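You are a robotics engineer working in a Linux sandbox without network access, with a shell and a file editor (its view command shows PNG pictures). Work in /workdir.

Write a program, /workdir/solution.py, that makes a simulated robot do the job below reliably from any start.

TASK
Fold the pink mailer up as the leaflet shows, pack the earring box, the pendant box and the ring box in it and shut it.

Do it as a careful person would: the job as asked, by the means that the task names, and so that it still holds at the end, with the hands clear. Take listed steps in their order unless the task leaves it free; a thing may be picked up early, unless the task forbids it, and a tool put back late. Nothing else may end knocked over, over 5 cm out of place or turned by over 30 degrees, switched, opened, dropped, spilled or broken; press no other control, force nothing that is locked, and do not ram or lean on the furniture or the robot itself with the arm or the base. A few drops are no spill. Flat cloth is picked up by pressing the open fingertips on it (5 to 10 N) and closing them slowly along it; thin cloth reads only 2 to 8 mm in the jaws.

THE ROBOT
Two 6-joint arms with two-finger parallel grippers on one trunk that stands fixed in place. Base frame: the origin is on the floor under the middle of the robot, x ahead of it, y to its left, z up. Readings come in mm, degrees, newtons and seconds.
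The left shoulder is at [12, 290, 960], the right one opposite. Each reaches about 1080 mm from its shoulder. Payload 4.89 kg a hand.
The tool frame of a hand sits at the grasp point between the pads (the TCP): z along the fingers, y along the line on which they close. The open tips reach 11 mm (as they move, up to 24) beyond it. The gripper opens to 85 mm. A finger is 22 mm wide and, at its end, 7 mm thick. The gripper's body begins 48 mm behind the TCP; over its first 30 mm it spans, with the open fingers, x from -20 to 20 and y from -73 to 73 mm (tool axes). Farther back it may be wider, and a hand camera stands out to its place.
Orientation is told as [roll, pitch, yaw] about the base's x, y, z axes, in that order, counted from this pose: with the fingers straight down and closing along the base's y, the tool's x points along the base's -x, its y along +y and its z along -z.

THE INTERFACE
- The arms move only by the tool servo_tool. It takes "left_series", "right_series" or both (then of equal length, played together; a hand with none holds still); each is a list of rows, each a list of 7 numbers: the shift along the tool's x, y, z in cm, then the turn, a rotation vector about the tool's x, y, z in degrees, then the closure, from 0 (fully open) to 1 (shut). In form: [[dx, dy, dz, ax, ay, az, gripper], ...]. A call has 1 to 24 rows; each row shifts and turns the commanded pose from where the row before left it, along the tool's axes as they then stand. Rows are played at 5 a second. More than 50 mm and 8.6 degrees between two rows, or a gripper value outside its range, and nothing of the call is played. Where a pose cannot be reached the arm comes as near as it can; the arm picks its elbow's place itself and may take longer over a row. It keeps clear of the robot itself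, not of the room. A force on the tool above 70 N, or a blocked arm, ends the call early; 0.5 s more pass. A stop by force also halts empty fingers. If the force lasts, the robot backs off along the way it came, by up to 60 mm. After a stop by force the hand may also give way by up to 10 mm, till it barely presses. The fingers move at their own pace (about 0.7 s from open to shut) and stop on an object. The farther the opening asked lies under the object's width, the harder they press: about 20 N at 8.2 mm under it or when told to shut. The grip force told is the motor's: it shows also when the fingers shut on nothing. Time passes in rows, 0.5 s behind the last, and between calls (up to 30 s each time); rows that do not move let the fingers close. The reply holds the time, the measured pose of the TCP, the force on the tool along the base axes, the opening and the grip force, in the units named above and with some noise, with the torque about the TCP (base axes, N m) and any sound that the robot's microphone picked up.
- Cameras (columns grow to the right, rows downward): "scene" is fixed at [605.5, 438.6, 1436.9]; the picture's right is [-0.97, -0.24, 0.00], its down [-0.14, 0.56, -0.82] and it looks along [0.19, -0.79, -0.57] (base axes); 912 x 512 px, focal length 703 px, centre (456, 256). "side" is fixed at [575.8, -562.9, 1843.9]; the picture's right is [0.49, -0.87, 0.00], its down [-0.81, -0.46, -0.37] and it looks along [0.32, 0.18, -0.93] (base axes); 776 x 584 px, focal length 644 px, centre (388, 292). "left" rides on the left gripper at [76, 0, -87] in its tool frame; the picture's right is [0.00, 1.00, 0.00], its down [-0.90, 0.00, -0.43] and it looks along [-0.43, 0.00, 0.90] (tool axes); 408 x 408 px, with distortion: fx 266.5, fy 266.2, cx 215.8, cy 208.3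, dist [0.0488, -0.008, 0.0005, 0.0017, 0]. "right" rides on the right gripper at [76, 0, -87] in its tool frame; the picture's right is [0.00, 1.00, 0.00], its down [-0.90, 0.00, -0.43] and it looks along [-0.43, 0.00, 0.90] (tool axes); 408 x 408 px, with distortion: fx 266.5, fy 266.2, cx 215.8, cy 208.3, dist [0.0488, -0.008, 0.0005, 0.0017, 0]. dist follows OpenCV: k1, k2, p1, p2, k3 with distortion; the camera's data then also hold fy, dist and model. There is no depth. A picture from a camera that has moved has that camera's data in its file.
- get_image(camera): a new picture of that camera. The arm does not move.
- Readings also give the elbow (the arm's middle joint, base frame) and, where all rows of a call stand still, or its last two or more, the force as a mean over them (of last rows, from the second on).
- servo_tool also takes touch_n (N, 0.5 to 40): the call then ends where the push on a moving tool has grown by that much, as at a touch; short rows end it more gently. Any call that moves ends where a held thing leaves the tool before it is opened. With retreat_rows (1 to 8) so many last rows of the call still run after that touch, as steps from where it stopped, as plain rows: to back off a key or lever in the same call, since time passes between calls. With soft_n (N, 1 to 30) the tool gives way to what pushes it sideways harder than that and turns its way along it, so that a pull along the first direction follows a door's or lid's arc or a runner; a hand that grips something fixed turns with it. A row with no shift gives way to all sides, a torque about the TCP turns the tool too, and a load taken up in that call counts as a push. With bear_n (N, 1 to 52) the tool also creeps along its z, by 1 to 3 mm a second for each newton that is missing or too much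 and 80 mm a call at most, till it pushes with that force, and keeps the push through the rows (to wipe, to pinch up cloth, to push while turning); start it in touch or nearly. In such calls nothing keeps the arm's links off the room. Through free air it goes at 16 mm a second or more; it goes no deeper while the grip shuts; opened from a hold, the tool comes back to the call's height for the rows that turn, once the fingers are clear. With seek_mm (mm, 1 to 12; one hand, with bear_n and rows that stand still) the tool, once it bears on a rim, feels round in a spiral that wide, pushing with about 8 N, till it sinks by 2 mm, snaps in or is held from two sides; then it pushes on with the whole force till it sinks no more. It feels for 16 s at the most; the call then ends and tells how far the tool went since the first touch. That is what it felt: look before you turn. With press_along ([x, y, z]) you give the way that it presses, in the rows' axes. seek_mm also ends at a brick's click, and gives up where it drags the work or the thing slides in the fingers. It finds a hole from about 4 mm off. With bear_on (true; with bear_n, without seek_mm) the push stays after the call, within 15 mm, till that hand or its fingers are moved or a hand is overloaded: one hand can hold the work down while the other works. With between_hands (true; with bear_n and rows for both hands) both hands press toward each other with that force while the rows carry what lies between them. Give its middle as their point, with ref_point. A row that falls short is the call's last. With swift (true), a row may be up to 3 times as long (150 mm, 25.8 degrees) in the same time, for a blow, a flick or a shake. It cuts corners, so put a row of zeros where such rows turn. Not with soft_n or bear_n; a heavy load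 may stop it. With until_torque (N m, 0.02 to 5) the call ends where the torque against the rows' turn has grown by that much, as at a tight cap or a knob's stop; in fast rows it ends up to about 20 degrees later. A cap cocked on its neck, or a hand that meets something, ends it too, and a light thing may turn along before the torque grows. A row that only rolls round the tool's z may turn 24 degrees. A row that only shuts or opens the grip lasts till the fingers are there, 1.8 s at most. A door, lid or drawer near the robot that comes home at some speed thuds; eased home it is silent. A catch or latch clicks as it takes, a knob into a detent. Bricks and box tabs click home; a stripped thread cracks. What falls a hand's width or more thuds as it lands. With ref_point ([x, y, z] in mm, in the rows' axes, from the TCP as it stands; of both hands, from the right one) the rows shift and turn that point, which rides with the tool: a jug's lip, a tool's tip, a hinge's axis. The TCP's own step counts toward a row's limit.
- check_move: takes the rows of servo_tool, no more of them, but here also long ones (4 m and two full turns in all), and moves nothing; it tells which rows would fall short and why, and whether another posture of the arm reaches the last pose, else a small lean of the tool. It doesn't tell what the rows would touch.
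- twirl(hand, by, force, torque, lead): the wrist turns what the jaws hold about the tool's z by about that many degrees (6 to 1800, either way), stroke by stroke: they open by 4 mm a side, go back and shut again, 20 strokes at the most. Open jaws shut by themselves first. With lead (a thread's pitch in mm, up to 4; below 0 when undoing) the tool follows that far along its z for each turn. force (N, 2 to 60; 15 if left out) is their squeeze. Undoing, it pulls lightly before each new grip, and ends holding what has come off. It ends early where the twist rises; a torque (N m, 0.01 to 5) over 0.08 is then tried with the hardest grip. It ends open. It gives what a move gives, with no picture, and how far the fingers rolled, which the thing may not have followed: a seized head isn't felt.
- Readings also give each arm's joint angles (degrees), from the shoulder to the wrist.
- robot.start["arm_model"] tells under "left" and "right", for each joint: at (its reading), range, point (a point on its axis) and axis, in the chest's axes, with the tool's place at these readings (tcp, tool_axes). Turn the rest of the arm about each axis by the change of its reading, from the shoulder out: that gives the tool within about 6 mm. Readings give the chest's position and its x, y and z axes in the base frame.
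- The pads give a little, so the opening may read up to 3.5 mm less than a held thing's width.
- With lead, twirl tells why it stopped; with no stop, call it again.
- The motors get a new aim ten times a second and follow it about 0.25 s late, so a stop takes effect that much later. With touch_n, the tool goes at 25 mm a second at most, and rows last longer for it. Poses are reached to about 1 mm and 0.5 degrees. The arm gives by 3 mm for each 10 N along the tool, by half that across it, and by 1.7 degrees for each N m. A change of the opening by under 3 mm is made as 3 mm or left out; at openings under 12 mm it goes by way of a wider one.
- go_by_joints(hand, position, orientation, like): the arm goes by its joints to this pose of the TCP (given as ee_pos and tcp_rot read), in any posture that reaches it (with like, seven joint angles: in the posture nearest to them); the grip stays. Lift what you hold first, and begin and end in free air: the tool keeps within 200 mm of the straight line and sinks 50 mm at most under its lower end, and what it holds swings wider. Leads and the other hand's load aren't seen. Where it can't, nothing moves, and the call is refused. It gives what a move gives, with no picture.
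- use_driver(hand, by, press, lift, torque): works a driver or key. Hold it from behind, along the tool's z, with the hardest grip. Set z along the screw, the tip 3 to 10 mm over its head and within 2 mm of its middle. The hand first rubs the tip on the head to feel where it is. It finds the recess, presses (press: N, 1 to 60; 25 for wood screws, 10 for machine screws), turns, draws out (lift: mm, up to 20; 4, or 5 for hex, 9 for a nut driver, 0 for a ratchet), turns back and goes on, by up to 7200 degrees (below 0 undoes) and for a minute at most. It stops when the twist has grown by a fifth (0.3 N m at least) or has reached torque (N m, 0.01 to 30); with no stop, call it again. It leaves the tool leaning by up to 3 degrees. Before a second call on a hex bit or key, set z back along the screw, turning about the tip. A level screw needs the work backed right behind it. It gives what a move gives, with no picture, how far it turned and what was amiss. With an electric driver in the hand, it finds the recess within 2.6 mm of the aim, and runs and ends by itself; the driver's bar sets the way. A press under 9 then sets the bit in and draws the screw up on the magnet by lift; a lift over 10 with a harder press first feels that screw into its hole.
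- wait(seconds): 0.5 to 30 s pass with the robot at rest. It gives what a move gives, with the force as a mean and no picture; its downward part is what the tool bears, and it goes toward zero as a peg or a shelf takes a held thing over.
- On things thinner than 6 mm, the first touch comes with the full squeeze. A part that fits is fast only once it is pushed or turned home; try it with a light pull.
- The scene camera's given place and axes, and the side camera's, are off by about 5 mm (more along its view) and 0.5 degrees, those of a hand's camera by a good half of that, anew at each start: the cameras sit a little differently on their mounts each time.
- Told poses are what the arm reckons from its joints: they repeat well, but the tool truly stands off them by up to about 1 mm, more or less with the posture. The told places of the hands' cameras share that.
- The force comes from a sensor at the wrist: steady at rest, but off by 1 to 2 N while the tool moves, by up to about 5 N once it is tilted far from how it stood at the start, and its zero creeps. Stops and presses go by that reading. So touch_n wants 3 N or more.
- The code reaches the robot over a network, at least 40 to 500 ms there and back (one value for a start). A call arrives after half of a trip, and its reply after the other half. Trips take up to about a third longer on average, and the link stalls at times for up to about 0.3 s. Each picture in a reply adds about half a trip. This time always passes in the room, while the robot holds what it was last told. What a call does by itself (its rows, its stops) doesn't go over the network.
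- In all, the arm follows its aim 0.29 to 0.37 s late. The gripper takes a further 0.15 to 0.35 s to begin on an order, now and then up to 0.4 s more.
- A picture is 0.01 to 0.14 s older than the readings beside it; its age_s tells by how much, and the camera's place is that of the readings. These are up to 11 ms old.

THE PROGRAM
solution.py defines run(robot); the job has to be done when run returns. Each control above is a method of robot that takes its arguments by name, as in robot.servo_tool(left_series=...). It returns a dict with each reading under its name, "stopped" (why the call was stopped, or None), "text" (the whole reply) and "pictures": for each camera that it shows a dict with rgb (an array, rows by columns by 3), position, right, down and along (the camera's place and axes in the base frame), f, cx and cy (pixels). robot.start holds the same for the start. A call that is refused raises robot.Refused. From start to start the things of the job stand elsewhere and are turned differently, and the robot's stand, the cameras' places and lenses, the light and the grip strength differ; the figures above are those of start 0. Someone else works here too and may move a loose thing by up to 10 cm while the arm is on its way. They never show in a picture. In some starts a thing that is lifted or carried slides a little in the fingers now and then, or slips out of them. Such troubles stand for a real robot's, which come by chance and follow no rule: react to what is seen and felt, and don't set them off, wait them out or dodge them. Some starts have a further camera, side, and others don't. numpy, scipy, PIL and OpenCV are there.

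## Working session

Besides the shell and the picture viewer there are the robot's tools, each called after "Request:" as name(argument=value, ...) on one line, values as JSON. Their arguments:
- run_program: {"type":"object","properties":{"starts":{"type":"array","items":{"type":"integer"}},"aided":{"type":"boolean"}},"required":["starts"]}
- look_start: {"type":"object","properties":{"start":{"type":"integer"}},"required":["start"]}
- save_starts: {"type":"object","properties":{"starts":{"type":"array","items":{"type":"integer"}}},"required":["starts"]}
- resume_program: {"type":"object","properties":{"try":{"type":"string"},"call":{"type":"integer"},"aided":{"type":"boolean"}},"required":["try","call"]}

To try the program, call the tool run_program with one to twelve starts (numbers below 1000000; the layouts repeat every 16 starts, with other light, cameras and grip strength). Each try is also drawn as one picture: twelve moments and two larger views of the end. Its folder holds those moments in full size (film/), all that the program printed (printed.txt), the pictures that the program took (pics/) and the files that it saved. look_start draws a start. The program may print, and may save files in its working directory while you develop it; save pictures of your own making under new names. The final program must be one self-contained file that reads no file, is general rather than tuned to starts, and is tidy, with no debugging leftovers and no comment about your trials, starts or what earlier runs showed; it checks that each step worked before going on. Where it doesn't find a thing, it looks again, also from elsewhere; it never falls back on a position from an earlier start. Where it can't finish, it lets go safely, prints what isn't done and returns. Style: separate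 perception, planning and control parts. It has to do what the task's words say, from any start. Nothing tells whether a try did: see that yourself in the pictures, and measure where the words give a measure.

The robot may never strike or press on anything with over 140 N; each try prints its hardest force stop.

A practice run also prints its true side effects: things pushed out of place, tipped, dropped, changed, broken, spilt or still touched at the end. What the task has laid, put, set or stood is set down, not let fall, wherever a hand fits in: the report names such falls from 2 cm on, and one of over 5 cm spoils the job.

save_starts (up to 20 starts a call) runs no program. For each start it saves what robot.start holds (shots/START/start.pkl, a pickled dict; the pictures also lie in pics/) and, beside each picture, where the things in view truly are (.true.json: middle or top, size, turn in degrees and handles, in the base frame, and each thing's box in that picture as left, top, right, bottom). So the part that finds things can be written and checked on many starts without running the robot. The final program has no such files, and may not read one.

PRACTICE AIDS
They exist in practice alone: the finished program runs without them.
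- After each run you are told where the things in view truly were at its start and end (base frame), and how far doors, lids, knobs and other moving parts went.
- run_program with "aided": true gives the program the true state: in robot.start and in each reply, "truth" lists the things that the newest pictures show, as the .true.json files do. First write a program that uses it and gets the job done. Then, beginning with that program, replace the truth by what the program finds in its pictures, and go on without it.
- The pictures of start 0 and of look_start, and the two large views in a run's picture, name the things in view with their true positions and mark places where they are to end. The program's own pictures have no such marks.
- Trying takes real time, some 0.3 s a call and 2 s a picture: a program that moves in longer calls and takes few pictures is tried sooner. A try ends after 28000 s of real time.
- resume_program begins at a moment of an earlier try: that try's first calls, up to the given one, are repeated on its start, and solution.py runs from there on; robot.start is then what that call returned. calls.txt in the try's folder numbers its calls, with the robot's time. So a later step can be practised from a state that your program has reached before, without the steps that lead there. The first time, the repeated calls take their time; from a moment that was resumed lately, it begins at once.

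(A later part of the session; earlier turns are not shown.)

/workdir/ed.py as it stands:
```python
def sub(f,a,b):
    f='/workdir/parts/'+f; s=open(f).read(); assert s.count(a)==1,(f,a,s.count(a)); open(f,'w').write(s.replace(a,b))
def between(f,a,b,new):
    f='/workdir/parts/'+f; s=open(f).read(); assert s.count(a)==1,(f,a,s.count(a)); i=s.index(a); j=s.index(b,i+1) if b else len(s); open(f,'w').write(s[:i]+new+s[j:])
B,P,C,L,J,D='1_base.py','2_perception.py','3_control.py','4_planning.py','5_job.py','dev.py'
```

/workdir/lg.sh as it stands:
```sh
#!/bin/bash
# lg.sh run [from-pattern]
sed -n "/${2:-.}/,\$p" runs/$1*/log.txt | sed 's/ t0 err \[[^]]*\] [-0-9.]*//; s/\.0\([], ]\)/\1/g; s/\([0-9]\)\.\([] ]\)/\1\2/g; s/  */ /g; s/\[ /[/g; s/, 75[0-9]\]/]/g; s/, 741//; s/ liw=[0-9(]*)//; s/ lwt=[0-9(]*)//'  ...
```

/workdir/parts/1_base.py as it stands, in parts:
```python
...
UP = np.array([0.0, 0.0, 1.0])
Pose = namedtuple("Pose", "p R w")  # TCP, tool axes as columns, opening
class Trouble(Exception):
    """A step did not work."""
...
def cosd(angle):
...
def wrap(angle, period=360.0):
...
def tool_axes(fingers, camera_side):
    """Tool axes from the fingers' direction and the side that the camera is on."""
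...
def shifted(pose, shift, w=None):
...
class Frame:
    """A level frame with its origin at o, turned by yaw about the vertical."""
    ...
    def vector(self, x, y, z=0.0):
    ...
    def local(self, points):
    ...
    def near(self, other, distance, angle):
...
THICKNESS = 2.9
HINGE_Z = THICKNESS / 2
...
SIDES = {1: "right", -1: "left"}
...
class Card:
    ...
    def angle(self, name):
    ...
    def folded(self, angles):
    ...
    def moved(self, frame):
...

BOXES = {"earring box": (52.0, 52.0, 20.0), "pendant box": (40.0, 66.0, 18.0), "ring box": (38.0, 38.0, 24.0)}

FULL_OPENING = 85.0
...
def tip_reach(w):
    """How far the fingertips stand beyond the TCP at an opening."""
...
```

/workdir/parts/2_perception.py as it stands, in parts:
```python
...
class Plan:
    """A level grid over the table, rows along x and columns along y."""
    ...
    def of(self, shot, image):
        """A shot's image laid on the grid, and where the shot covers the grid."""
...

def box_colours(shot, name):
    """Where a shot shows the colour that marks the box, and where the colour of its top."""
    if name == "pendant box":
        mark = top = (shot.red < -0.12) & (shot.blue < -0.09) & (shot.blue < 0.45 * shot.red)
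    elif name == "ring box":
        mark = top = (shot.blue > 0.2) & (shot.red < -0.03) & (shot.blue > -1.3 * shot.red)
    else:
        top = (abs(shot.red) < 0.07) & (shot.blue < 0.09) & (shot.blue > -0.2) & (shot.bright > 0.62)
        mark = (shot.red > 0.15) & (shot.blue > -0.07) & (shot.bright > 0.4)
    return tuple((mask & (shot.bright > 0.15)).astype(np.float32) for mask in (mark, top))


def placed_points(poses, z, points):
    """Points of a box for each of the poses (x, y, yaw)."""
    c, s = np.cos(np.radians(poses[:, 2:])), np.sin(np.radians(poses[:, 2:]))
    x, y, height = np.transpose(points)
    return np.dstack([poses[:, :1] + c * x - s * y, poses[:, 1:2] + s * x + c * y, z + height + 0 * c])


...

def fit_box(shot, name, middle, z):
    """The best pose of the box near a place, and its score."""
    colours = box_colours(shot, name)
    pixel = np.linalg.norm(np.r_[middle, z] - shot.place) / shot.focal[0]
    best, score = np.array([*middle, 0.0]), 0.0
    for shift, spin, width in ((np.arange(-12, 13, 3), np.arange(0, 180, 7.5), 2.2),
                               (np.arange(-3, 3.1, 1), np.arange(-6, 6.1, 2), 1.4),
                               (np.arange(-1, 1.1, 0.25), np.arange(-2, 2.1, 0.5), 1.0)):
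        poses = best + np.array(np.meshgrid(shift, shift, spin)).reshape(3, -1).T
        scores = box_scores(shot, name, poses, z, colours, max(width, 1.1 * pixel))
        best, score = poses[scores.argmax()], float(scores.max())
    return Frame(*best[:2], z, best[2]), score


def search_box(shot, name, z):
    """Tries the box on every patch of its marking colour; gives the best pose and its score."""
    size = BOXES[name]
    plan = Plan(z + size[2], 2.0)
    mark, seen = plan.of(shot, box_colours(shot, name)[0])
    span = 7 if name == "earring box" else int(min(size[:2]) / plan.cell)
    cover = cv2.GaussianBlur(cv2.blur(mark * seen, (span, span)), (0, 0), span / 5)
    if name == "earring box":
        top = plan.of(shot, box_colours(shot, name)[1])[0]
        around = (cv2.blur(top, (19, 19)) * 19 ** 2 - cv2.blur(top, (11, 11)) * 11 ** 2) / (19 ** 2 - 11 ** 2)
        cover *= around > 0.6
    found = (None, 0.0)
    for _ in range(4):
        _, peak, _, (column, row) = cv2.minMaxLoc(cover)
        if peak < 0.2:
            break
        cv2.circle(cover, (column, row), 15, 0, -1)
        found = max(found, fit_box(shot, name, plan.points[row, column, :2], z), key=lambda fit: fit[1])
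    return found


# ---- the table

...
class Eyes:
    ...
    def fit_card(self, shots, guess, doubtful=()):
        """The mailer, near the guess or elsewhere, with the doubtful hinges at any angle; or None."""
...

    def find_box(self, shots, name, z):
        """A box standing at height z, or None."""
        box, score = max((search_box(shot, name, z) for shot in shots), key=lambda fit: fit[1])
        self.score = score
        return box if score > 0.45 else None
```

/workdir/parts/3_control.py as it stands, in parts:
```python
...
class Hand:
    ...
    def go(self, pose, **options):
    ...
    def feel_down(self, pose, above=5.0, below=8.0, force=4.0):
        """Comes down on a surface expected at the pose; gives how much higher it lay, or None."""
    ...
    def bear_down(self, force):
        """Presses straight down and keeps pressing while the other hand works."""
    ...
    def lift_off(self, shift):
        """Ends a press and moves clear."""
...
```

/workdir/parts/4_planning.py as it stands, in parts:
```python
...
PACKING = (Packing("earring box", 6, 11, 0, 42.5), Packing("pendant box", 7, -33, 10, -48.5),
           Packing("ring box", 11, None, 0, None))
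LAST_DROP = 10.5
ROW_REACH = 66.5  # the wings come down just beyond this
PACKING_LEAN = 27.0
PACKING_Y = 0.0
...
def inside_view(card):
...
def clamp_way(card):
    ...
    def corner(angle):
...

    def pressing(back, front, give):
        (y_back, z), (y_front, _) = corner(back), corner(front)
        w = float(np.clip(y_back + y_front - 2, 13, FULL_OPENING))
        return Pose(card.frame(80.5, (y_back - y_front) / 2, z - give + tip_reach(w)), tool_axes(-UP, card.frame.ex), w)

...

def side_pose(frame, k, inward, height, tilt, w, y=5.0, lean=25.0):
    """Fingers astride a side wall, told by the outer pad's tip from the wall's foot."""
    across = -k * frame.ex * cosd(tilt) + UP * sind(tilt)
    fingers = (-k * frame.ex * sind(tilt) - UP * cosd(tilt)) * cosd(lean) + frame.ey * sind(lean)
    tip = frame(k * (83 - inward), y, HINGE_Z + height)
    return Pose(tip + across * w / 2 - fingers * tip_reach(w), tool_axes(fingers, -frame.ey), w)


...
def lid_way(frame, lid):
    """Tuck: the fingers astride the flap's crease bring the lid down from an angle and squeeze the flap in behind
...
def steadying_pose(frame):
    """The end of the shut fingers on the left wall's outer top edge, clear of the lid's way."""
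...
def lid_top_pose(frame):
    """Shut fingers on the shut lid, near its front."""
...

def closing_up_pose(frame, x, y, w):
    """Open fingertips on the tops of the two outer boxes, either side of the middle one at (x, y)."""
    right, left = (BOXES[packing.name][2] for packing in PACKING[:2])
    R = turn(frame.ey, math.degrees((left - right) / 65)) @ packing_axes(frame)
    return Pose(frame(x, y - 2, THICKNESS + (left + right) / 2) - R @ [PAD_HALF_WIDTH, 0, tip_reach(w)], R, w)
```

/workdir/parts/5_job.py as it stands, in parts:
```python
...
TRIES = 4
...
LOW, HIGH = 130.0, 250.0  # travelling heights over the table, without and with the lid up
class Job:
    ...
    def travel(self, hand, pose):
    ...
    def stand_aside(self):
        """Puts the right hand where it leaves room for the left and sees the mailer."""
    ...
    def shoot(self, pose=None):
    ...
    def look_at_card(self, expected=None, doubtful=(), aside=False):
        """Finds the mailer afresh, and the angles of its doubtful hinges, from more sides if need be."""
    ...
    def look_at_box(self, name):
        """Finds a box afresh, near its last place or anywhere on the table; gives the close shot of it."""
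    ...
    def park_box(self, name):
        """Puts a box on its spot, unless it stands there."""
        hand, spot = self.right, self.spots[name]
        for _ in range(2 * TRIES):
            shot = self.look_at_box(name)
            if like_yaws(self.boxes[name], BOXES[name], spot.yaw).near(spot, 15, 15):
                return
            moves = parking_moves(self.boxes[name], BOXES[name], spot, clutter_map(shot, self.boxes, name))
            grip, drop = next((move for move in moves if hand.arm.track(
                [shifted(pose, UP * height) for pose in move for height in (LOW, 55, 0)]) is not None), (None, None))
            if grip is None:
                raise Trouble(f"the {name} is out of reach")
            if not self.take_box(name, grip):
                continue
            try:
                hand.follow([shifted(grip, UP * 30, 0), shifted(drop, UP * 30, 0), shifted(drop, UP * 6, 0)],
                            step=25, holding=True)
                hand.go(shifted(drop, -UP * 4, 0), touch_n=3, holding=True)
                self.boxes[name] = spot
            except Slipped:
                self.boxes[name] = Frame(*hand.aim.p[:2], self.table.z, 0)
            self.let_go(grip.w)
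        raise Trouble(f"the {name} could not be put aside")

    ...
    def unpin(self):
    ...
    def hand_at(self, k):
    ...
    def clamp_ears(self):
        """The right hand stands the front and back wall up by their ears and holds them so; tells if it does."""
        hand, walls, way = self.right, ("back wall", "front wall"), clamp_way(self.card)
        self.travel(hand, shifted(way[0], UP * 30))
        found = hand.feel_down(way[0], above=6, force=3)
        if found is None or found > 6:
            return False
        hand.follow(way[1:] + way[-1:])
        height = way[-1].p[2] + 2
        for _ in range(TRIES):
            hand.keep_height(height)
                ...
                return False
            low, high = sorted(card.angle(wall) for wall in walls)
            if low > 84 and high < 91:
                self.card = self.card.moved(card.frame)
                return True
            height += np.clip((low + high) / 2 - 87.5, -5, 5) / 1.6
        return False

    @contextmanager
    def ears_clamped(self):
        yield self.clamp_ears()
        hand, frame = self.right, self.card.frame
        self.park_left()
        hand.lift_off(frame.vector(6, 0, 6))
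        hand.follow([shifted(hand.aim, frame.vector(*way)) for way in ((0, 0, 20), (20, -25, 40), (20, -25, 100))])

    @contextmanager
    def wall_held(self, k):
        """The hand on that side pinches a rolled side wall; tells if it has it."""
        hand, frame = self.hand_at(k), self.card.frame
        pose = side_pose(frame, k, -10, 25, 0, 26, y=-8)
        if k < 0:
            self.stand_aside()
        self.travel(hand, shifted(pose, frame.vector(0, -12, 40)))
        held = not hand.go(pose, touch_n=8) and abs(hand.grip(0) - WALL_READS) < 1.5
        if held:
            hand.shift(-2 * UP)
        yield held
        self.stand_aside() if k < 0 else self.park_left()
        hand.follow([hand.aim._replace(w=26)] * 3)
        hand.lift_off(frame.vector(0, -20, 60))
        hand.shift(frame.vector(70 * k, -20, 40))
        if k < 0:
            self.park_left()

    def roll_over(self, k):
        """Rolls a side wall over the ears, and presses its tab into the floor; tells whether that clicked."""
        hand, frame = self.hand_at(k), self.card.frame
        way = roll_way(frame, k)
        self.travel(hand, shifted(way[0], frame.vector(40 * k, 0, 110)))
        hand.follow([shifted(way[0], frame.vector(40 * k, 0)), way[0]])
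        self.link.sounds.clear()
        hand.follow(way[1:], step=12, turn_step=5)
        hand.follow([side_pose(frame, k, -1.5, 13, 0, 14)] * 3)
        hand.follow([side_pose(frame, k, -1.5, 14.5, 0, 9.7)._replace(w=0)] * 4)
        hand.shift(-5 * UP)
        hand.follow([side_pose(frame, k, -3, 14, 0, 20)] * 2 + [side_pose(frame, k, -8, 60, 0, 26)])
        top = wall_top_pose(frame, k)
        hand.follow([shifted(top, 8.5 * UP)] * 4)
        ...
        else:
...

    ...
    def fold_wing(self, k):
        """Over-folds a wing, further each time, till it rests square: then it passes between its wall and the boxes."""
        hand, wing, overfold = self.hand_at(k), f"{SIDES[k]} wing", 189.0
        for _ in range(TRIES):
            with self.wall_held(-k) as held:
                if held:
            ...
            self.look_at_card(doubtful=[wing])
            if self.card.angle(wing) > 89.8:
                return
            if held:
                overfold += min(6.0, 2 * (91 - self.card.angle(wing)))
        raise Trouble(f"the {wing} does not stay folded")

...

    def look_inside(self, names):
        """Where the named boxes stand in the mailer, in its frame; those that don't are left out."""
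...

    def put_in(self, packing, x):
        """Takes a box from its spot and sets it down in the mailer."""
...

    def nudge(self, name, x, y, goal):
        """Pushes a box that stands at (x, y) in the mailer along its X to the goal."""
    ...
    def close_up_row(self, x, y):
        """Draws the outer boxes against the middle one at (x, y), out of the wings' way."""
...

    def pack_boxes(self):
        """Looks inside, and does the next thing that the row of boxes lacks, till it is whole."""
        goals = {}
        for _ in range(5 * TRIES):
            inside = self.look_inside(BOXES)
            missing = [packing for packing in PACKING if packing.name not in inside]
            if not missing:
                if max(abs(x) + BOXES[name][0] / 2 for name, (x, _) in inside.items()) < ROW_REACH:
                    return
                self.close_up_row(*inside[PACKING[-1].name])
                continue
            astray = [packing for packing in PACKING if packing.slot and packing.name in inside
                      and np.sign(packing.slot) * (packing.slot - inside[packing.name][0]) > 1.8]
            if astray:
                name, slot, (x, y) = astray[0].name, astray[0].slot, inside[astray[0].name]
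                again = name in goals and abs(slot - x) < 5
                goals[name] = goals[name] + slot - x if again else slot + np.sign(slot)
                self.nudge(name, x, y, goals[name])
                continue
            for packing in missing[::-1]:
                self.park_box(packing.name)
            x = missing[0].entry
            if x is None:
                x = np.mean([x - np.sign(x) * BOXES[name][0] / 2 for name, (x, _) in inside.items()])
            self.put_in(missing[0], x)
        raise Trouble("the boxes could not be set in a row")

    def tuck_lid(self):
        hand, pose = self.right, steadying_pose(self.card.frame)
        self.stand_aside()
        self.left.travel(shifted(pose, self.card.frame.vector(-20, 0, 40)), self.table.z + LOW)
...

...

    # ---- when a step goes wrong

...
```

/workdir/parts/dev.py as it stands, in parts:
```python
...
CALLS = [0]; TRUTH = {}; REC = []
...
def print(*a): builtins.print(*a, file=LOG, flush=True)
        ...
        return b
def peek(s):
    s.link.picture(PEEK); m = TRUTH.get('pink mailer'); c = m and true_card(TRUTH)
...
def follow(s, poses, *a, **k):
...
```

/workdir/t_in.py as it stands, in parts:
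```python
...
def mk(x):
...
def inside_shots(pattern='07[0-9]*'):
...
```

View /workdir/pics/a.png

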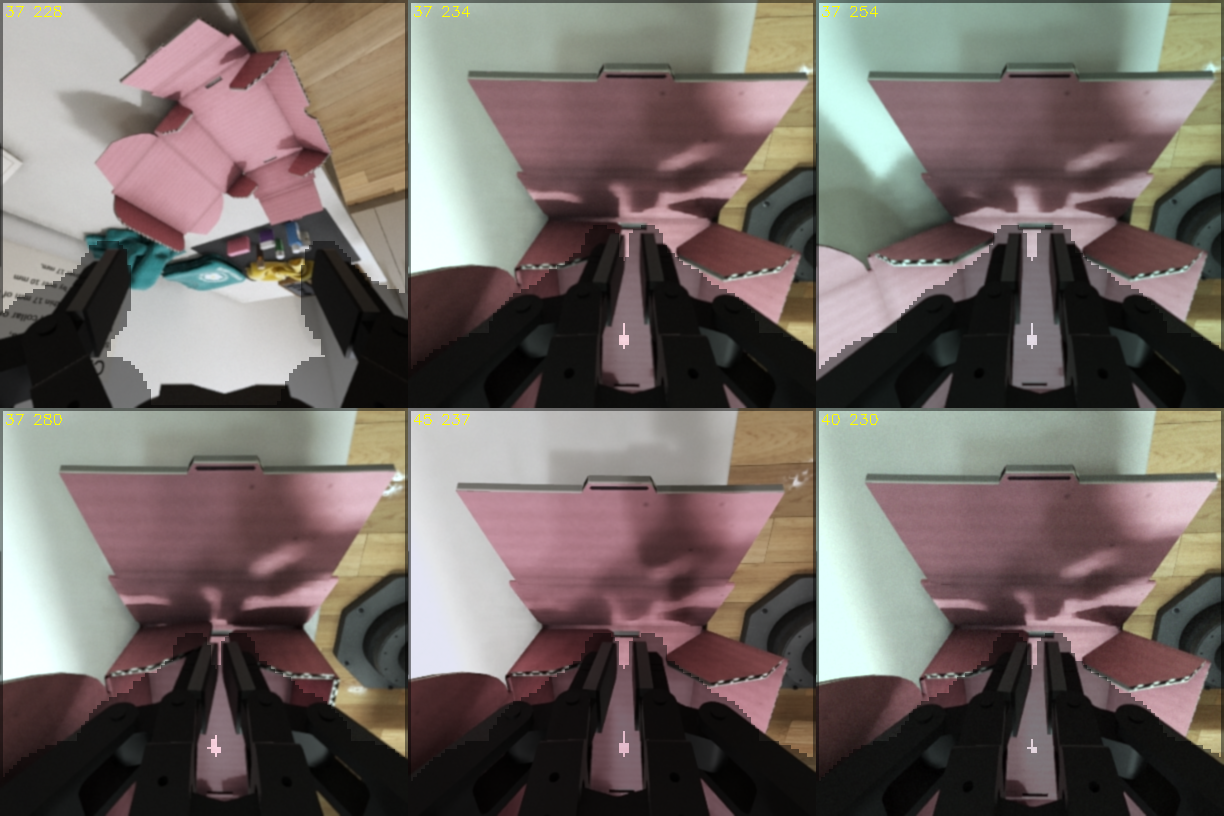

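```bash
cd /workdir; python3 - <<'E'
from ed import *
# clamp
between(L,"    def pressing(back, front, give):","def side_pose(",'''    def pressing(back, front, give, spare):
        (y_back, z), (y_front, _) = corner(back), corner(front)
        w = float(np.clip(y_back + y_front + spare, 13, FULL_OPENING))
        return Pose(card.frame(80.5, (y_back - y_front) / 2, z - give + tip_reach(w)), tool_axes(-UP, card.frame.ex), w)

    # the fingers sink ahead of their closing, or they would slip over the corners
    start = [pressing(card.angle("back wall"), card.angle("front wall"), give, 2) for give in (0, 4, 4.5)]
    first = 2 * int(max(card.angle("back wall"), card.angle("front wall"), 44) / 2) + 2
    return start + [pressing(a, a, np.interp(a, (60, 80), (5.5, 3)), np.interp(a, (58, 76), (5, -2)))
                    for a in range(first, 89, 2)]


''')
sub(J,'''            if low > 84 and high < 91:
                self.card = self.card.moved(card.frame)
                return True
''','''            if low > 84 and high < 91:
                self.card = self.card.moved(card.frame)
                return True
            if low < 70:
                return False
''')
# wings
sub(J,'''f"{SIDES[k]} wing", 189.0''','''f"{SIDES[k]} wing", 191''')
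sub(J,'''            if self.card.angle(wing) > 89.8:
                return
            if held:
                overfold += min(6.0, 2 * (91 - self.card.angle(wing)))
''','''            if self.card.angle(wing) > 87.5:
                return
''')
sub(J,'''        """Over-folds a wing, further each time, till it rests square: then it passes between its wall and the boxes."""
        hand, wing, overfold = self.hand_at(k), f"{SIDES[k]} wing", 191
        for _ in range(TRIES):
''','''        """Over-folds a wing till it rests square: then it passes between its wall and the boxes."""
        hand, wing = self.hand_at(k), f"{SIDES[k]} wing"
        for _ in range(TRIES):
            overfold = 183 if self.card.angle(wing) > 80 else 191
''')
# inside search
between(P,"def box_colours(shot, name):","def placed_points(",'''def box_colours(shot, name, shaded=False):
    """Where a shot shows the colour that marks the box, and where the colour of its top.

    In the mailer's shade, white turns pinkish.
    """
    if name == "pendant box":
        mark = top = (shot.red < -0.12) & (shot.blue < -0.09) & (shot.blue < 0.45 * shot.red)
    elif name == "ring box":
        mark = top = (shot.blue > 0.2) & (shot.red < -0.03) & (shot.blue > -1.3 * shot.red)
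    else:
        reddest, darkest = (0.17, 0.45) if shaded else (0.08, 0.62)
        top = (shot.red > -0.07) & (shot.red < reddest) & (abs(shot.blue + 0.055) < 0.145) & (shot.bright > darkest)
        mark = (shot.red > 0.15) & (shot.blue > -0.07) & (shot.bright > 0.4)
    return tuple((mask & (shot.bright > 0.15)).astype(np.float32) for mask in (mark, top))


''')
sub(P,'''def fit_box(shot, name, middle, z):
    """The best pose of the box near a place, and its score."""
    colours = box_colours(shot, name)
''','''def fit_box(shot, name, middle, z, colours):
    """The best pose of the box near a place, and its score."""
''')
between(P,"def search_box(shot, name, z):","# ---- the table",'''def search_box(shot, name, z, mailer=None):
    """Tries the box on every patch of its marking colour, or on those in the mailer; gives the best pose and its score."""
    size, colours = BOXES[name], box_colours(shot, name, shaded=mailer is not None)
    plan = Plan(z + size[2], 2.0)
    mark, seen = plan.of(shot, colours[0])
    span = 7 if name == "earring box" else int(min(size[:2]) / plan.cell)
    cover = cv2.GaussianBlur(cv2.blur(mark * seen, (span, span)), (0, 0), span / 5)
    if name == "earring box":
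        top = plan.of(shot, colours[1])[0]
        around = (cv2.blur(top, (19, 19)) * 19 ** 2 - cv2.blur(top, (11, 11)) * 11 ** 2) / (19 ** 2 - 11 ** 2)
        cover *= around > 0.6
    if mailer is not None:
        cover *= within_walls(mailer, plan.points)
    found = (None, 0.0)
    for _ in range(4):
        _, peak, _, (column, row) = cv2.minMaxLoc(cover)
        if peak < 0.2:
            break
        cv2.circle(cover, (column, row), 15, 0, -1)
        found = max(found, fit_box(shot, name, plan.points[row, column, :2], z, colours), key=lambda fit: fit[1])
    return found


''')
sub(P,'''    def find_box(self, shots, name, z):
        """A box standing at height z, or None."""
        box, score = max((search_box(shot, name, z) for shot in shots), key=lambda fit: fit[1])''','''    def find_box(self, shots, name, z, mailer=None):
        """A box standing at height z, anywhere or in the mailer with that frame; or None."""
        box, score = max((search_box(shot, name, z, mailer) for shot in shots), key=lambda fit: fit[1])''')
sub(B,'''BOXES = {"earring''','''def within_walls(mailer, points):
    return (abs(mailer.local(points)[..., :2]) < (75, 47)).all(axis=-1)


BOXES = {"earring''')
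between(J,"    def look_inside(self, names):","    def put_in(",'''    def look_inside(self):
        """The boxes that stand in the mailer, each with its frame told in the mailer's."""
        shot = self.shoot(inside_view(self.card))
        card = self.eyes.fit_card([shot], self.card)
        if card is None or not card.frame.near(self.card.frame, 10, 5):
            self.look_at_card()
            shot = self.shoot(inside_view(self.card))
        else:
            self.card = card
        frame = self.card.frame
        found = {name: self.eyes.find_box([shot], name, self.table.z + THICKNESS, frame) for name in BOXES}
        return {name: Frame(*frame.local(box.o), box.yaw - frame.yaw) for name, box in found.items() if box}

''')
between(J,"    def pack_boxes(self):","    def tuck_lid(",'''    def pack_boxes(self):
        """Looks inside, and does the next thing that the row of boxes lacks, till it is whole."""
        goals, closings = {}, 0
        for _ in range(5 * TRIES):
            inside = self.look_inside()
            missing = [packing for packing in PACKING if packing.name not in inside]
            if not missing:
                if wing_clearance(self.card, inside) > (2.5 if closings < 3 else 0.0):
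                    return
                self.close_up_row(*inside[PACKING[-1].name].o[:2])
                closings += 1
                continue
            astray = [packing for packing in PACKING if packing.slot and packing.name in inside
                      and np.sign(packing.slot) * (packing.slot - inside[packing.name].o[0]) > 2]
            if astray:
                name, slot = astray[0].name, astray[0].slot
                x, y, _ = inside[name].o
                again = name in goals and abs(slot - x) < 5
                goals[name] = goals[name] + (slot - x) / 2 if again else slot + np.sign(slot)
                self.nudge(name, x, y, goals[name])
                continue
            for packing in missing[::-1]:
                self.park_box(packing.name)
            x = missing[0].entry
            if x is None:
                x = np.mean([box.o[0] - np.sign(box.o[0]) * BOXES[name][0] / 2 for name, box in inside.items()])
            self.put_in(missing[0], x)
        raise Trouble("the boxes could not be set in a row")

''')
sub(L,"ROW_REACH = 66.5  # the wings come down just beyond this\n","")
sub(L,"def closing_up_pose(",'''def wing_clearance(card, boxes):
    """How much room the wings' tips will have beside the boxes, which are told in the mailer's frame."""
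    corners = np.array([box(x * BOXES[name][0] / 2, y * BOXES[name][1] / 2)
                        for name, box in boxes.items() for x in (-1, 1) for y in (-1, 1)])
    return min(72.3 - HINGE_Z + 38.7 * cosd(card.angle(f"{side} wing")) - (k * corners[:, 0]).max()
               for k, side in SIDES.items())


def closing_up_pose(''')
sub(J,'''            shot = self.look_at_box(name)
''','''            shot = self.look_at_box(name)
            if self.clear == HIGH and within_walls(self.card.frame, self.boxes[name].o):
                raise Trouble(f"the {name} lies askew in the mailer")
''')
between(J,"    def tuck_lid(","    # ---- when a step",'''    @contextmanager
    def steadied(self):
        """The left hand keeps the mailer from skidding, which would shake the boxes apart; tells if it does."""
        pose = steadying_pose(self.card.frame)
        self.stand_aside()
        self.left.travel(shifted(pose, self.card.frame.vector(-20, 0, 40)), self.table.z + LOW)
        found = self.left.feel_down(pose)
        held = found is not None and abs(found) < 6
        if held:
            self.left.bear_down(20)
        yield held
        self.unpin()

    def tuck_lid(self):
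        """Brings the lid down with its flap inside; tells whether it went all the way."""
        hand = self.right
        tuck, press = lid_way(self.card.frame, self.card.angle("lid"))
        with self.steadied() as held:
            if not held:
                return False
            self.travel(hand, shifted(tuck[0], -25 * tuck[0].R[:, 2]))
            hand.go(shifted(tuck[0], -4 * tuck[0].R[:, 2]))
            for pose in tuck[1:]:
                hand.follow([pose] * 2, step=8, turn_step=4)
            hand.follow(press + press[-1:], step=8, turn_step=4, touch_n=7)
            home = hand.pose().p[2] < press[-2].p[2] + 3
            hand.lift_off(UP * 80)
        return home

    def press_lid(self):
        """Presses on a lid whose flap is in, harder if a wing has caught; tells whether it went all the way."""
        hand, pose = self.right, lid_top_pose(self.card.frame)
        self.travel(hand, shifted(pose, UP * 60))
        if hand.go(shifted(pose, -UP * 5), touch_n=8) and hand.pose().p[2] > pose.p[2] + 3:
            hand.go(shifted(pose, -UP * 3), touch_n=20)
        home = abs(hand.pose().p[2] - pose.p[2]) < 3.5
        hand.lift_off(UP * 80)
        return home

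    def shut_lid(self):
        """Works on the lid till it is felt to go home and seen to stay there."""
        self.look_at_card(doubtful=["lid"])
        for _ in range(2 * TRIES):
            home = self.tuck_lid() if self.card.angle("lid") < 64 else self.press_lid()
            self.look_at_card(self.card.folded({"lid": 90, "flap": 88}), doubtful=["lid"])
            if home and self.card.angle("lid") > 87:
                return
        raise Trouble("the lid does not stay shut")

''')
sub(D,"def peek(s):","""def logging(cls, name):
    f = getattr(cls, name)
    def g(s, *a, **k):
        r = f(s, *a, **k); print(CALLS[0], name, r); return r
    setattr(cls, name, g)
for n in ('tuck_lid', 'press_lid'): logging(Job, n)
_wc = wing_clearance
def wing_clearance(*a):
    r = _wc(*a); print('clearance %.1f' % r); return r
def peek(s):""")
E
cat > t_in3.py <<'E'
from t_in import *
res={n:[] for n in BOXES}; fp={n:[] for n in BOXES}
for i,(r,x) in enumerate(inside_shots()):
    if r in('077_start32','077_start40') and x['call']>440 and i%5: continue
    T=x['truth']; m=T['pink mailer']; f=Frame(*m['centre'][:2],740,m['yaw']); s=mk(x)
    for n in BOXES:
        b,sc=search_box(s,n,742.9,f)
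        if n in T and within_walls(f,np.array(T[n]['centre'])): res[n].append((sc,np.linalg.norm(b.o[:2]-T[n]['centre'][:2]) if b else 99,abs(wrap(b.yaw-T[n]['yaw'],90)) if b else 99))
        else: fp[n].append(sc)
for n in BOXES: a=np.array(res[n]); print(n,len(a),'min score',a[:,0].min(),'max err',a[:,1:].max(0),'false max',max(fp[n]))
E
python3 t_in3.py;  python3 build.py RESUME=077_start42:12 FIRST=12
```

```text
earring box 119 min score 0.8388569355010986 max err [2.46 1.5 ] false max 0.0
pendant box 84 min score 0.7101651430130005 max err [3.01 1.5 ] false max 0.0
ring box 51 min score 0.7607100605964661 max err [2.3 1.5] false max 0.0
077_start42 call 430
1966 lines
```

Request:
resume_program(try="077_start42", call=452, aided=true)

```text
start 42: the program ran to its end; ended at 1311 s after 123 calls; force stops 0; side effects: none; picture: runs/079_start42/film.png
truly, at the start (base frame, mm): pink mailer middle [824.0, -372.0, 741.0], turned -81.0 degrees; earring box middle [682.0, -153.0, 750.0], turned -24.0 degrees; pink mailer inside top [828.0, -371.0, 743.0], turned -81.0 degrees; pendant box middle [790.0, -98.0, 749.0], turned 107.0 degrees; ring box middle [917.0, -176.0, 752.0], turned -19.0 degrees; pink mailer front wall middle [752.0, -383.0, 741.0], turned to 0.0 degrees (shut 90.0, open 0.0); pink mailer right front ear middle [770.0, -483.0, 741.0], turned to -0.0 degrees (shut 90.0, open 0.0); pink mailer left front ear middle [737.0, -284.0, 741.0], turned to -0.0 degrees (shut 90.0, open 0.0); pink mailer right outer wall middle [841.0, -478.0, 741.0], turned to -0.0 degrees (shut 90.0, open 0.0); pink mailer right wall top middle [846.0, -505.0, 741.0], turned to -0.0 degrees (shut 90.0, open 0.0); polish jar middle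 [705.0, 15.0, 760.0], turned -90.0 degrees; cleaner bottle middle [705.0, -42.0, 773.0], turned -90.0 degrees; pink mailer right inner wall middle [850.0, -531.0, 741.0], turned to 0.0 degrees (shut 90.0, open 0.0); pink mailer left outer wall middle [807.0, -265.0, 741.0], turned to -0.0 degrees (shut 90.0, open 0.0); pink mailer left wall top middle [803.0, -238.0, 741.0], turned to -0.0 degrees (shut 90.0, open 0.0); wax stick middle [763.0, 15.0, 763.0], turned -90.0 degrees
truly, at the end (base frame, mm): pink mailer middle [658.0, -341.0, 741.0], turned -92.0 degrees; earring box middle [657.0, -382.0, 753.0], turned -4.0 degrees; pink mailer inside top [662.0, -341.0, 743.0], turned -92.0 degrees; pendant box middle [664.0, -296.0, 752.0], turned 87.0 degrees; ring box middle [656.0, -335.0, 755.0], turned -3.0 degrees; pink mailer right wall top middle [655.0, -421.0, 789.0], turned to 91.1 degrees (shut 90.0, open 0.0); pink mailer right lid wing middle [655.0, -411.0, 774.0], turned to 95.9 degrees (shut 90.0, open 0.0); pink mailer right front ear middle [627.0, -420.0, 764.0], turned to 89.4 degrees (shut 90.0, open 0.0); pink mailer right outer wall middle [655.0, -424.0, 766.0], turned to 89.4 degrees (shut 90.0, open 0.0); pink mailer right inner wall middle [655.0, -417.0, 766.0], turned to 88.1 degrees (shut 90.0, open 0.0); pink mailer right back ear middle [683.0, -422.0, 764.0], turned to 89.4 degrees (shut 90.0, open 0.0); pink mailer lid middle [659.0, -341.0, 791.0], turned to 87.9 degrees (shut 90.0, open 0.0); pink mailer tuck flap middle [612.0, -339.0, 772.0], turned to 91.5 degrees (shut 90.0, open 0.0); pink mailer front wall middle [609.0, -339.0, 765.0], turned to 89.9 degrees (shut 90.0, open 0.0); pink mailer back wall middle [707.0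, -343.0, 766.0], turned to 90.4 degrees (shut 90.0, open 0.0); pink mailer left lid wing middle [661.0, -280.0, 778.0], turned to 132.1 degrees (shut 90.0, open 0.0)
truly, parts that move: pink mailer front wall turns from 90 (shut) to 0 (open) degrees: 0 at the start, 0 to 91.6 on the way, 89.9 at the end; pink mailer right front ear turns from 90 (shut) to 0 (open) degrees: -0 at the start, -0 to 169.9 on the way, 89.4 at the end; pink mailer left front ear turns from 90 (shut) to 0 (open) degrees: -0 at the start, -0 to 169.6 on the way, 89.4 at the end; pink mailer right outer wall turns from 90 (shut) to 0 (open) degrees: -0 at the start, -0 to 90.5 on the way, 89.4 at the end; pink mailer right wall top turns from 90 (shut) to 0 (open) degrees: -0 at the start, -0 to 99 on the way, 91.1 at the end; pink mailer right inner wall turns from 90 (shut) to 0 (open) degrees: 0 at the start, 0 to 108.9 on the way, 88.1 at the end; pink mailer left outer wall turns from 90 (shut) to 0 (open) degrees: -0 at the start, -0.1 to 90.5 on the way, 89.4 at the end; pink mailer left wall top turns from 90 (shut) to 0 (open) degrees: -0 at the start, -0 to 99.3 on the way, 86.7 at the end
512 TROUBLE the lid does not stay shut
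```

```bash
cd /workdir; ./lg.sh 079 | head -30
```

```text
== 12 shutting the lid call 430 
431 OFF right [658.3 -341.1 964 ] [-24.4 -109.1 81.3] [-0.1 -0.9 -0.3] [-30.5 4.7 106.2 113.4 57.3 -84.6]
434 card 0.93 [660 -339] -93 lid=42(43) | earr [40 0] -1 | pend [-50 2] 0 | ring [-7 -2] -1
452 tuck_lid False
456 card 0.93 [661 -341] -92 flap=100(88) lid=76(77) | earr [41 0] -2 | pend [-50 3] -1 | ring [-7 -1] -1
460 press_lid False
464 card 0.94 [661 -341] -92 flap=99(88) lid=77(78) | earr [41 -1] -2 | pend [-50 2] -1 | ring [-7 -2] -1
468 press_lid False
472 card 0.94 [660 -341] -92 flap=99(88) lid=78(78) | earr [41 0] -2 | pend [-50 3] -1 | ring [-7 -1] -1
476 press_lid False
480 card 0.92 [659 -341] -92 flap=98(88) lid=78(78) | earr [41 0] -2 | pend [-50 3] -1 | ring [-7 -1] -1
484 press_lid False
488 card 0.92 [659 -341] -92 flap=98(88) lid=78(78) | earr [41 0] -2 | pend [-49 3] -1 | ring [-7 -2] -1
492 press_lid False
496 card 0.93 [659 -341] -92 flap=98(88) lid=78(78) | earr [41 -1] -2 | pend [-49 3] -1 | ring [-7 -2] -1
500 press_lid False
504 card 0.92 [659 -341] -92 flap=98(88) lw=100(95) lid=78(79) | earr [41 -1] -2 | pend [-49 3] -1 | ring [-7 -2] -1
508 press_lid False
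512 card 0.87 [658 -341] -92 flap=98(88) lw=103(95) lid=79(80) | earr [41 0] -2 | pend [-48 4] -1 | ring [-7 -1] -1
512 TROUBLE the lid does not stay shut ['shut_lid']
517 card 0.95 [658 -341] -92 flap=98(88) lw=103(95) | earr [41 0] -2 | pend [-48 4] -1 | ring [-7 -1] -1
521 card 0.94 [658 -341] -92 flap=98(88) lw=103(95) lid=79(79) | earr [41 0] -2 | pend [-48 4] -1 | ring [-7 -1] -1
525 press_lid False
529 card 0.94 [658 -341] -92 flap=98(88) lw=106(95) lid=79(79) | earr [41 -1] -2 | pend [-48 3] -1 | ring [-7 -2] -1
533 press_lid False
537 card 0.90 [657 -341] -92 flap=97(88) lw=110(95) lid=80(85) | earr [41 0] -2 | pend [-47 4] -1 | ring [-7 -1] -1
541 press_lid False
545 card 0.93 [657 -341] -92 flap=96(88) lw=117(95) lid=82(82) | earr [41 0] -2 | pend [-45 4] -1 | ring [-7 -1] -1
549 press_lid True
553 card 0.93 [658 -341] -92 lw=132(95) lid=88(94) | earr [41 0] -2 | pend [-45 4] -1 | ring [-6 -2] -1
```

```bash
cd /workdir; ls; cat parts/1_base.py
```

```text
__pycache__
boxtest.py
build.py
card.py
dump.py
ed.py
gaps.py
geo.py
kin.py
lg.sh
lib.py
ov.py
parts
pics
probe.npy
pt.py
reach.py
runs
search1.py
search2.py
shots
show.py
solution.py
start0
t.py
t_cl.py
t_in.py
t_in2.py
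t_in3.py
t_keep.py
t_lid.py
t_pin.py
t_rec.py
t_slide.py
"""Folds the pink mailer, packs the three jewellery boxes in it and shuts it.

A flat panel cannot be picked off the table, and a crease keeps only part of a
fold.  So the blank is first turned so that its ears, side walls and tuck flap
hang over the table's edge, where they are creased.  It is then put together in
the leaflet's order, packed and shut.  Lengths are in mm, angles in degrees.
"""
import math
import re
from collections import namedtuple
from contextlib import contextmanager, suppress

import cv2
import numpy as np
from scipy.spatial.transform import Rotation


# =============================================================================
# Geometry
# =============================================================================

UP = np.array([0.0, 0.0, 1.0])
Pose = namedtuple("Pose", "p R w")  # TCP, tool axes as columns, opening


class Trouble(Exception):
    """A step did not work."""


def sind(angle):
    return math.sin(math.radians(angle))


def cosd(angle):
    return math.cos(math.radians(angle))


def wrap(angle, period=360.0):
    return (angle + period / 2) % period - period / 2


def unit(vector):
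    vector = np.asarray(vector, float)
    return vector / np.linalg.norm(vector)


def turn(axis, angle):
    """Rotation matrix about a unit axis."""
    x, y, z = axis
    cross = np.array([[0, -z, y], [z, 0, -x], [-y, x, 0]], float)
    return np.eye(3) + sind(angle) * cross + (1 - cosd(angle)) * cross @ cross


def rotation_vector(R):
    return np.degrees(Rotation.from_matrix(R).as_rotvec())


def rotation_matrix(vector):
    return Rotation.from_rotvec(np.radians(vector)).as_matrix()


def tool_axes(fingers, camera_side):
    """Tool axes from the fingers' direction and the side that the camera is on."""
    z = unit(fingers)
    x = unit(np.asarray(camera_side, float) - z * np.dot(camera_side, z))
    return np.stack([x, np.cross(z, x), z], axis=1)


def leaning(azimuth, tilt, camera_below=True):
    """Tool axes with the fingers down, leaning by tilt toward the azimuth."""
    ahead = np.array([cosd(azimuth), sind(azimuth), 0.0])
    top = ahead * cosd(tilt) + UP * sind(tilt)
    return tool_axes(ahead * sind(tilt) - UP * cosd(tilt), -top if camera_below else top)


def shifted(pose, shift, w=None):
    return Pose(pose.p + shift, pose.R, pose.w if w is None else w)


def rolled(pose, angle):
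    return Pose(pose.p, pose.R @ turn(UP, angle), pose.w)


class Frame:
    """A level frame with its origin at o, turned by yaw about the vertical."""

    def __init__(self, x, y, z, yaw):
        self.o = np.array([x, y, z], float)
        self.yaw = float(yaw)
        self.R = turn(UP, yaw)
        self.ex, self.ey = self.R[:, 0], self.R[:, 1]

    def __call__(self, x, y, z=0.0):
        return self.o + self.vector(x, y, z)

    def vector(self, x, y, z=0.0):
        return self.R @ np.array([x, y, z], float)

    def local(self, points):
        return (np.asarray(points) - self.o) @ self.R

    def toward(self, other, share):
        return Frame(*(self.o + (other.o - self.o) * share), self.yaw + (other.yaw - self.yaw) * share)

    def near(self, other, distance, angle):
        return np.linalg.norm(self.o - other.o) <= distance and abs(wrap(self.yaw - other.yaw)) <= angle


# =============================================================================
# Models of the mailer, the boxes and the robot
# =============================================================================

# The mailer's frame has its origin under the middle of the floor, Y toward the
# lid and X toward the right side wall.  Hinge angles are 0 in the flat blank.
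THICKNESS = 2.9
HINGE_Z = THICKNESS / 2
BLANK_MIDDLE = (0.0, 47.0)
SIDES = {1: "right", -1: "left"}
ENDS = {1: "back", -1: "front"}
Panel = namedtuple("Panel", "parent hinge outward outline")


def blank_panels():
    def mirrored(half):
        return half + [(-x, y) for x, y in reversed(half)]

    notch = [(11.0, -97.0), (9.5, -91.5), (5.5, -87.5)]
    rounding = [(67.3, 213.5), (65.2, 220.4), (62, 225.4), (55, 231), (47, 233.6)]
    panels = {
        "floor": Panel(None, None, None, mirrored([(83, -49), (83, 49)])),
        "front wall": Panel("floor", (0, -49), (0, -1), mirrored([(80.5, -49), (80.5, -97)] + notch)),
        "back wall": Panel("floor", (0, 49), (0, 1), mirrored([(80.5, 49), (80.5, 97)])),
        "lid": Panel("back wall", (0, 97), (0, 1), mirrored([(72.3, 97), (72.3, 191.5)])),
        "flap": Panel("lid", (0, 191.5), (0, 1), mirrored([(67.3, 191.5)] + rounding)),
    }
    for k, side in SIDES.items():
        def add(name, parent, hinge, outline, s=1):
            panels[f"{side} {name}"] = Panel(parent, (k * hinge, 0), (k, 0), [(k * x, s * y) for x, y in outline])

        for s, end in ENDS.items():
            add(f"{end} ear", f"{end} wall", 80.5, [(80.5, 52.5), (125, 52.5), (125, 79), (100, 93.7), (80.5, 95)], s)
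        add("outer wall", "floor", 83, [(83, -50.3), (131.5, -50.3), (131.5, 50.3), (83, 50.3)])
        add("wall top", f"{side} outer wall", 131.5, [(131.5, -46.5), (138.3, -46.5), (138.3, 46.5), (131.5, 46.5)])
        add("inner wall", f"{side} wall top", 138.3,
            [(138.3, -46), (184, -43.5), (184, -10), (186.8, -7), (186.8, 7), (184, 10), (184, 43.5), (138.3, 46)])
        add("wing", "lid", 72.3,
            [(72.3, 99), (79, 99.5), (89.2, 107.4), (97.9, 117.2), (111, 139), (111, 171.3), (72.3, 185.3)])
    return panels


PANELS = blank_panels()
# the hinges that the rolled side walls lock, and their angles
LOCKED = {"front wall": 89.5, "back wall": 89.5,
          **{f"{side} {part}": angle for side in SIDES.values() for part, angle in
             (("front ear", 89.5), ("back ear", 89.5), ("outer wall", 89.5), ("wall top", 92.5), ("inner wall", 87.0))}}


class Card:
    """The mailer as it stands: its frame and its hinge angles."""

    def __init__(self, frame, angles=None):
        self.frame = frame
        self.angles = dict(angles or {})
        self._placed = {"floor": (frame.R, frame.o)}

    def angle(self, name):
        return self.angles.get(name, 0.0)

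    def folded(self, angles):
        return Card(self.frame, {**self.angles, **angles})

    def moved(self, frame):
        return Card(frame, self.angles)

    def placed(self, name):
        """Rotation and shift that take a panel from the flat blank to the base frame."""
        if name not in self._placed:
            parent, hinge, outward, _ = PANELS[name]
            R, t = self.placed(parent)
            fold = turn((outward[1], -outward[0], 0), self.angle(name))
            pivot = np.array([*hinge, HINGE_Z])
            self._placed[name] = R @ fold, R @ (pivot - fold @ pivot) + t
        return self._placed[name]

    def point(self, name, x, y, z=HINGE_Z):
        R, t = self.placed(name)
        return R @ np.array([x, y, z]) + t


def within_walls(mailer, points):
    return (abs(mailer.local(points)[..., :2]) < (75, 47)).all(axis=-1)


BOXES = {"earring box": (52.0, 52.0, 20.0), "pendant box": (40.0, 66.0, 18.0), "ring box": (38.0, 38.0, 24.0)}

FULL_OPENING = 85.0
PAD_THICKNESS = 7.5
PAD_HALF_WIDTH = 11.0


def tip_reach(w):
    """How far the fingertips stand beyond the TCP at an opening."""
    return math.sqrt(57.5 ** 2 - (w / 2 - 5.6) ** 2) - 33.8


def hand_spheres(pose):
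    """Spheres (x, y, z, radius) that cover the gripper, its camera and the flange."""
    half, tip, shut = pose.w / 2, tip_reach(pose.w), 1 - pose.w / FULL_OPENING
    spheres = [(0, 0, -85, 30), (0, 0, -110, 40), (0, 0, -135, 42), (0, 0, -165, 42), (0, 0, -200, 44),
               (0, 0, -242, 48), (0, 0, -270, 46), (82, 0, -100, 24), (58, 0, -115, 13),
               (-45, 0, -100, 20), (-45, 0, -122, 20)]
    for s in (-1, 1):
        joint = np.array([0, s * (half + 18), tip - 51])
        knuckle = np.array([0, s * (55 - 6 * shut), 24 * shut - 90])
        spheres += [(x, s * (half + 4), tip - z, 4.5) for x in (-7, 0, 7) for z in (4, 12, 20, 28, 34)]
        spheres += [(0, s * (half + 5), tip - 24, 11), (0, s * (half + 10), tip - 38, 14), (*joint, 15),
                    (*(joint + knuckle) / 2, 16), (*knuckle, 16)]
        spheres += [(x, s * (half + 13) / 2, (tip - 123) / 2, 11) for x in (-9, 9)]
    spheres = np.array(spheres, float)
    return np.c_[spheres[:, :3] @ pose.R.T + pose.p, spheres[:, 3]]


def sphere_gap(a, b):
    return (np.linalg.norm(a[:, None, :3] - b[None, :, :3], axis=2) - a[:, None, 3] - b[None, :, 3]).min()


class Arm:
    """Kinematics of one arm, from the model in the start readings."""

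    def __init__(self, start, side):
        model = start["arm_model"][side]
        chest, origin = np.array(start["chest axes"]).T, np.array(start["chest position"])
        self.moving = [i for i, (low, high) in enumerate(model["range"]) if high > low]
        self.zero = np.array(model["at"])[self.moving]
        self.limits = np.array(model["range"])[self.moving]
        self.points = np.array(model["point"])[self.moving] @ chest.T + origin
        self.axes = [unit(chest @ model["axis"][i]) for i in self.moving]
        self.tcp = chest @ model["tcp"] + origin
        self.tool = chest @ np.array(model["tool_axes"]).T

    def forward(self, joints):
        """TCP, tool axes, and a point on each joint's axis and that axis."""
        R, t, points, axes = np.eye(3), np.zeros(3), [], []
        for point, axis, angle in zip(self.points, self.axes, joints - self.zero):
            points.append(R @ point + t)
            axes.append(R @ axis)
            step = turn(axis, angle)
            R, t = R @ step, R @ (point - step @ point) + t
        return R @ self.tcp + t, R @ self.tool, np.array(points), np.array(axes)

    def inverse(self, pose, joints):
        """Joint angles near the given ones that reach the pose, or None."""
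        for _ in range(60):
            p, R, points, axes = self.forward(joints)
            error = np.r_[pose.p - p, 300 * np.radians(rotation_vector(pose.R @ R.T))]
            if np.linalg.norm(error) < 0.5:
                return joints
            J = np.vstack([np.cross(axes, p - points).T, 300 * axes.T])
            step = np.degrees(np.linalg.solve(J.T @ J + 100 * np.eye(len(joints)), J.T @ error))
            joints = np.clip(joints + step * min(1, 20 / abs(step).max()), *self.limits.T)
        return None

    def track(self, poses):
        """Joint angles along the poses, or None if the arm cannot follow them."""
        for roll in (0, -120, 120):
            course = [np.r_[self.zero[:-1], roll]]
            for pose in poses:
                course.append(self.inverse(pose, course[-1]))
                if course[-1] is None:
                    break
            else:
                return np.array(course[1:])
        return None

    def strain(self, poses):
        """By how many degrees a way folds the arm too far on itself, or stretches it too far."""
        course = self.track(poses)
        if course is None:
            return math.inf
        elbow, wrist = course[:, 2], course[:, 3]
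        return max((elbow + 0.3 * np.maximum(0, wrist - 220)).max() - 155, 20 - elbow.min())

    def spheres(self, joints):
        """Spheres that cover the forearm and the wrist."""
        p, R, points, _ = self.forward(joints)
        elbow, wrist, bend, flange = points[2], points[3], points[4], p - 242 * R[:, 2]
        links = ((elbow, wrist), (wrist + 0.3 * (wrist - bend), bend), (bend + 0.3 * (bend - flange), flange))
        centres = np.vstack([np.linspace(a, b, int(np.linalg.norm(a - b) / 30) + 2) for a, b in links])
        return np.c_[centres, np.full(len(centres), 48.0)]
```

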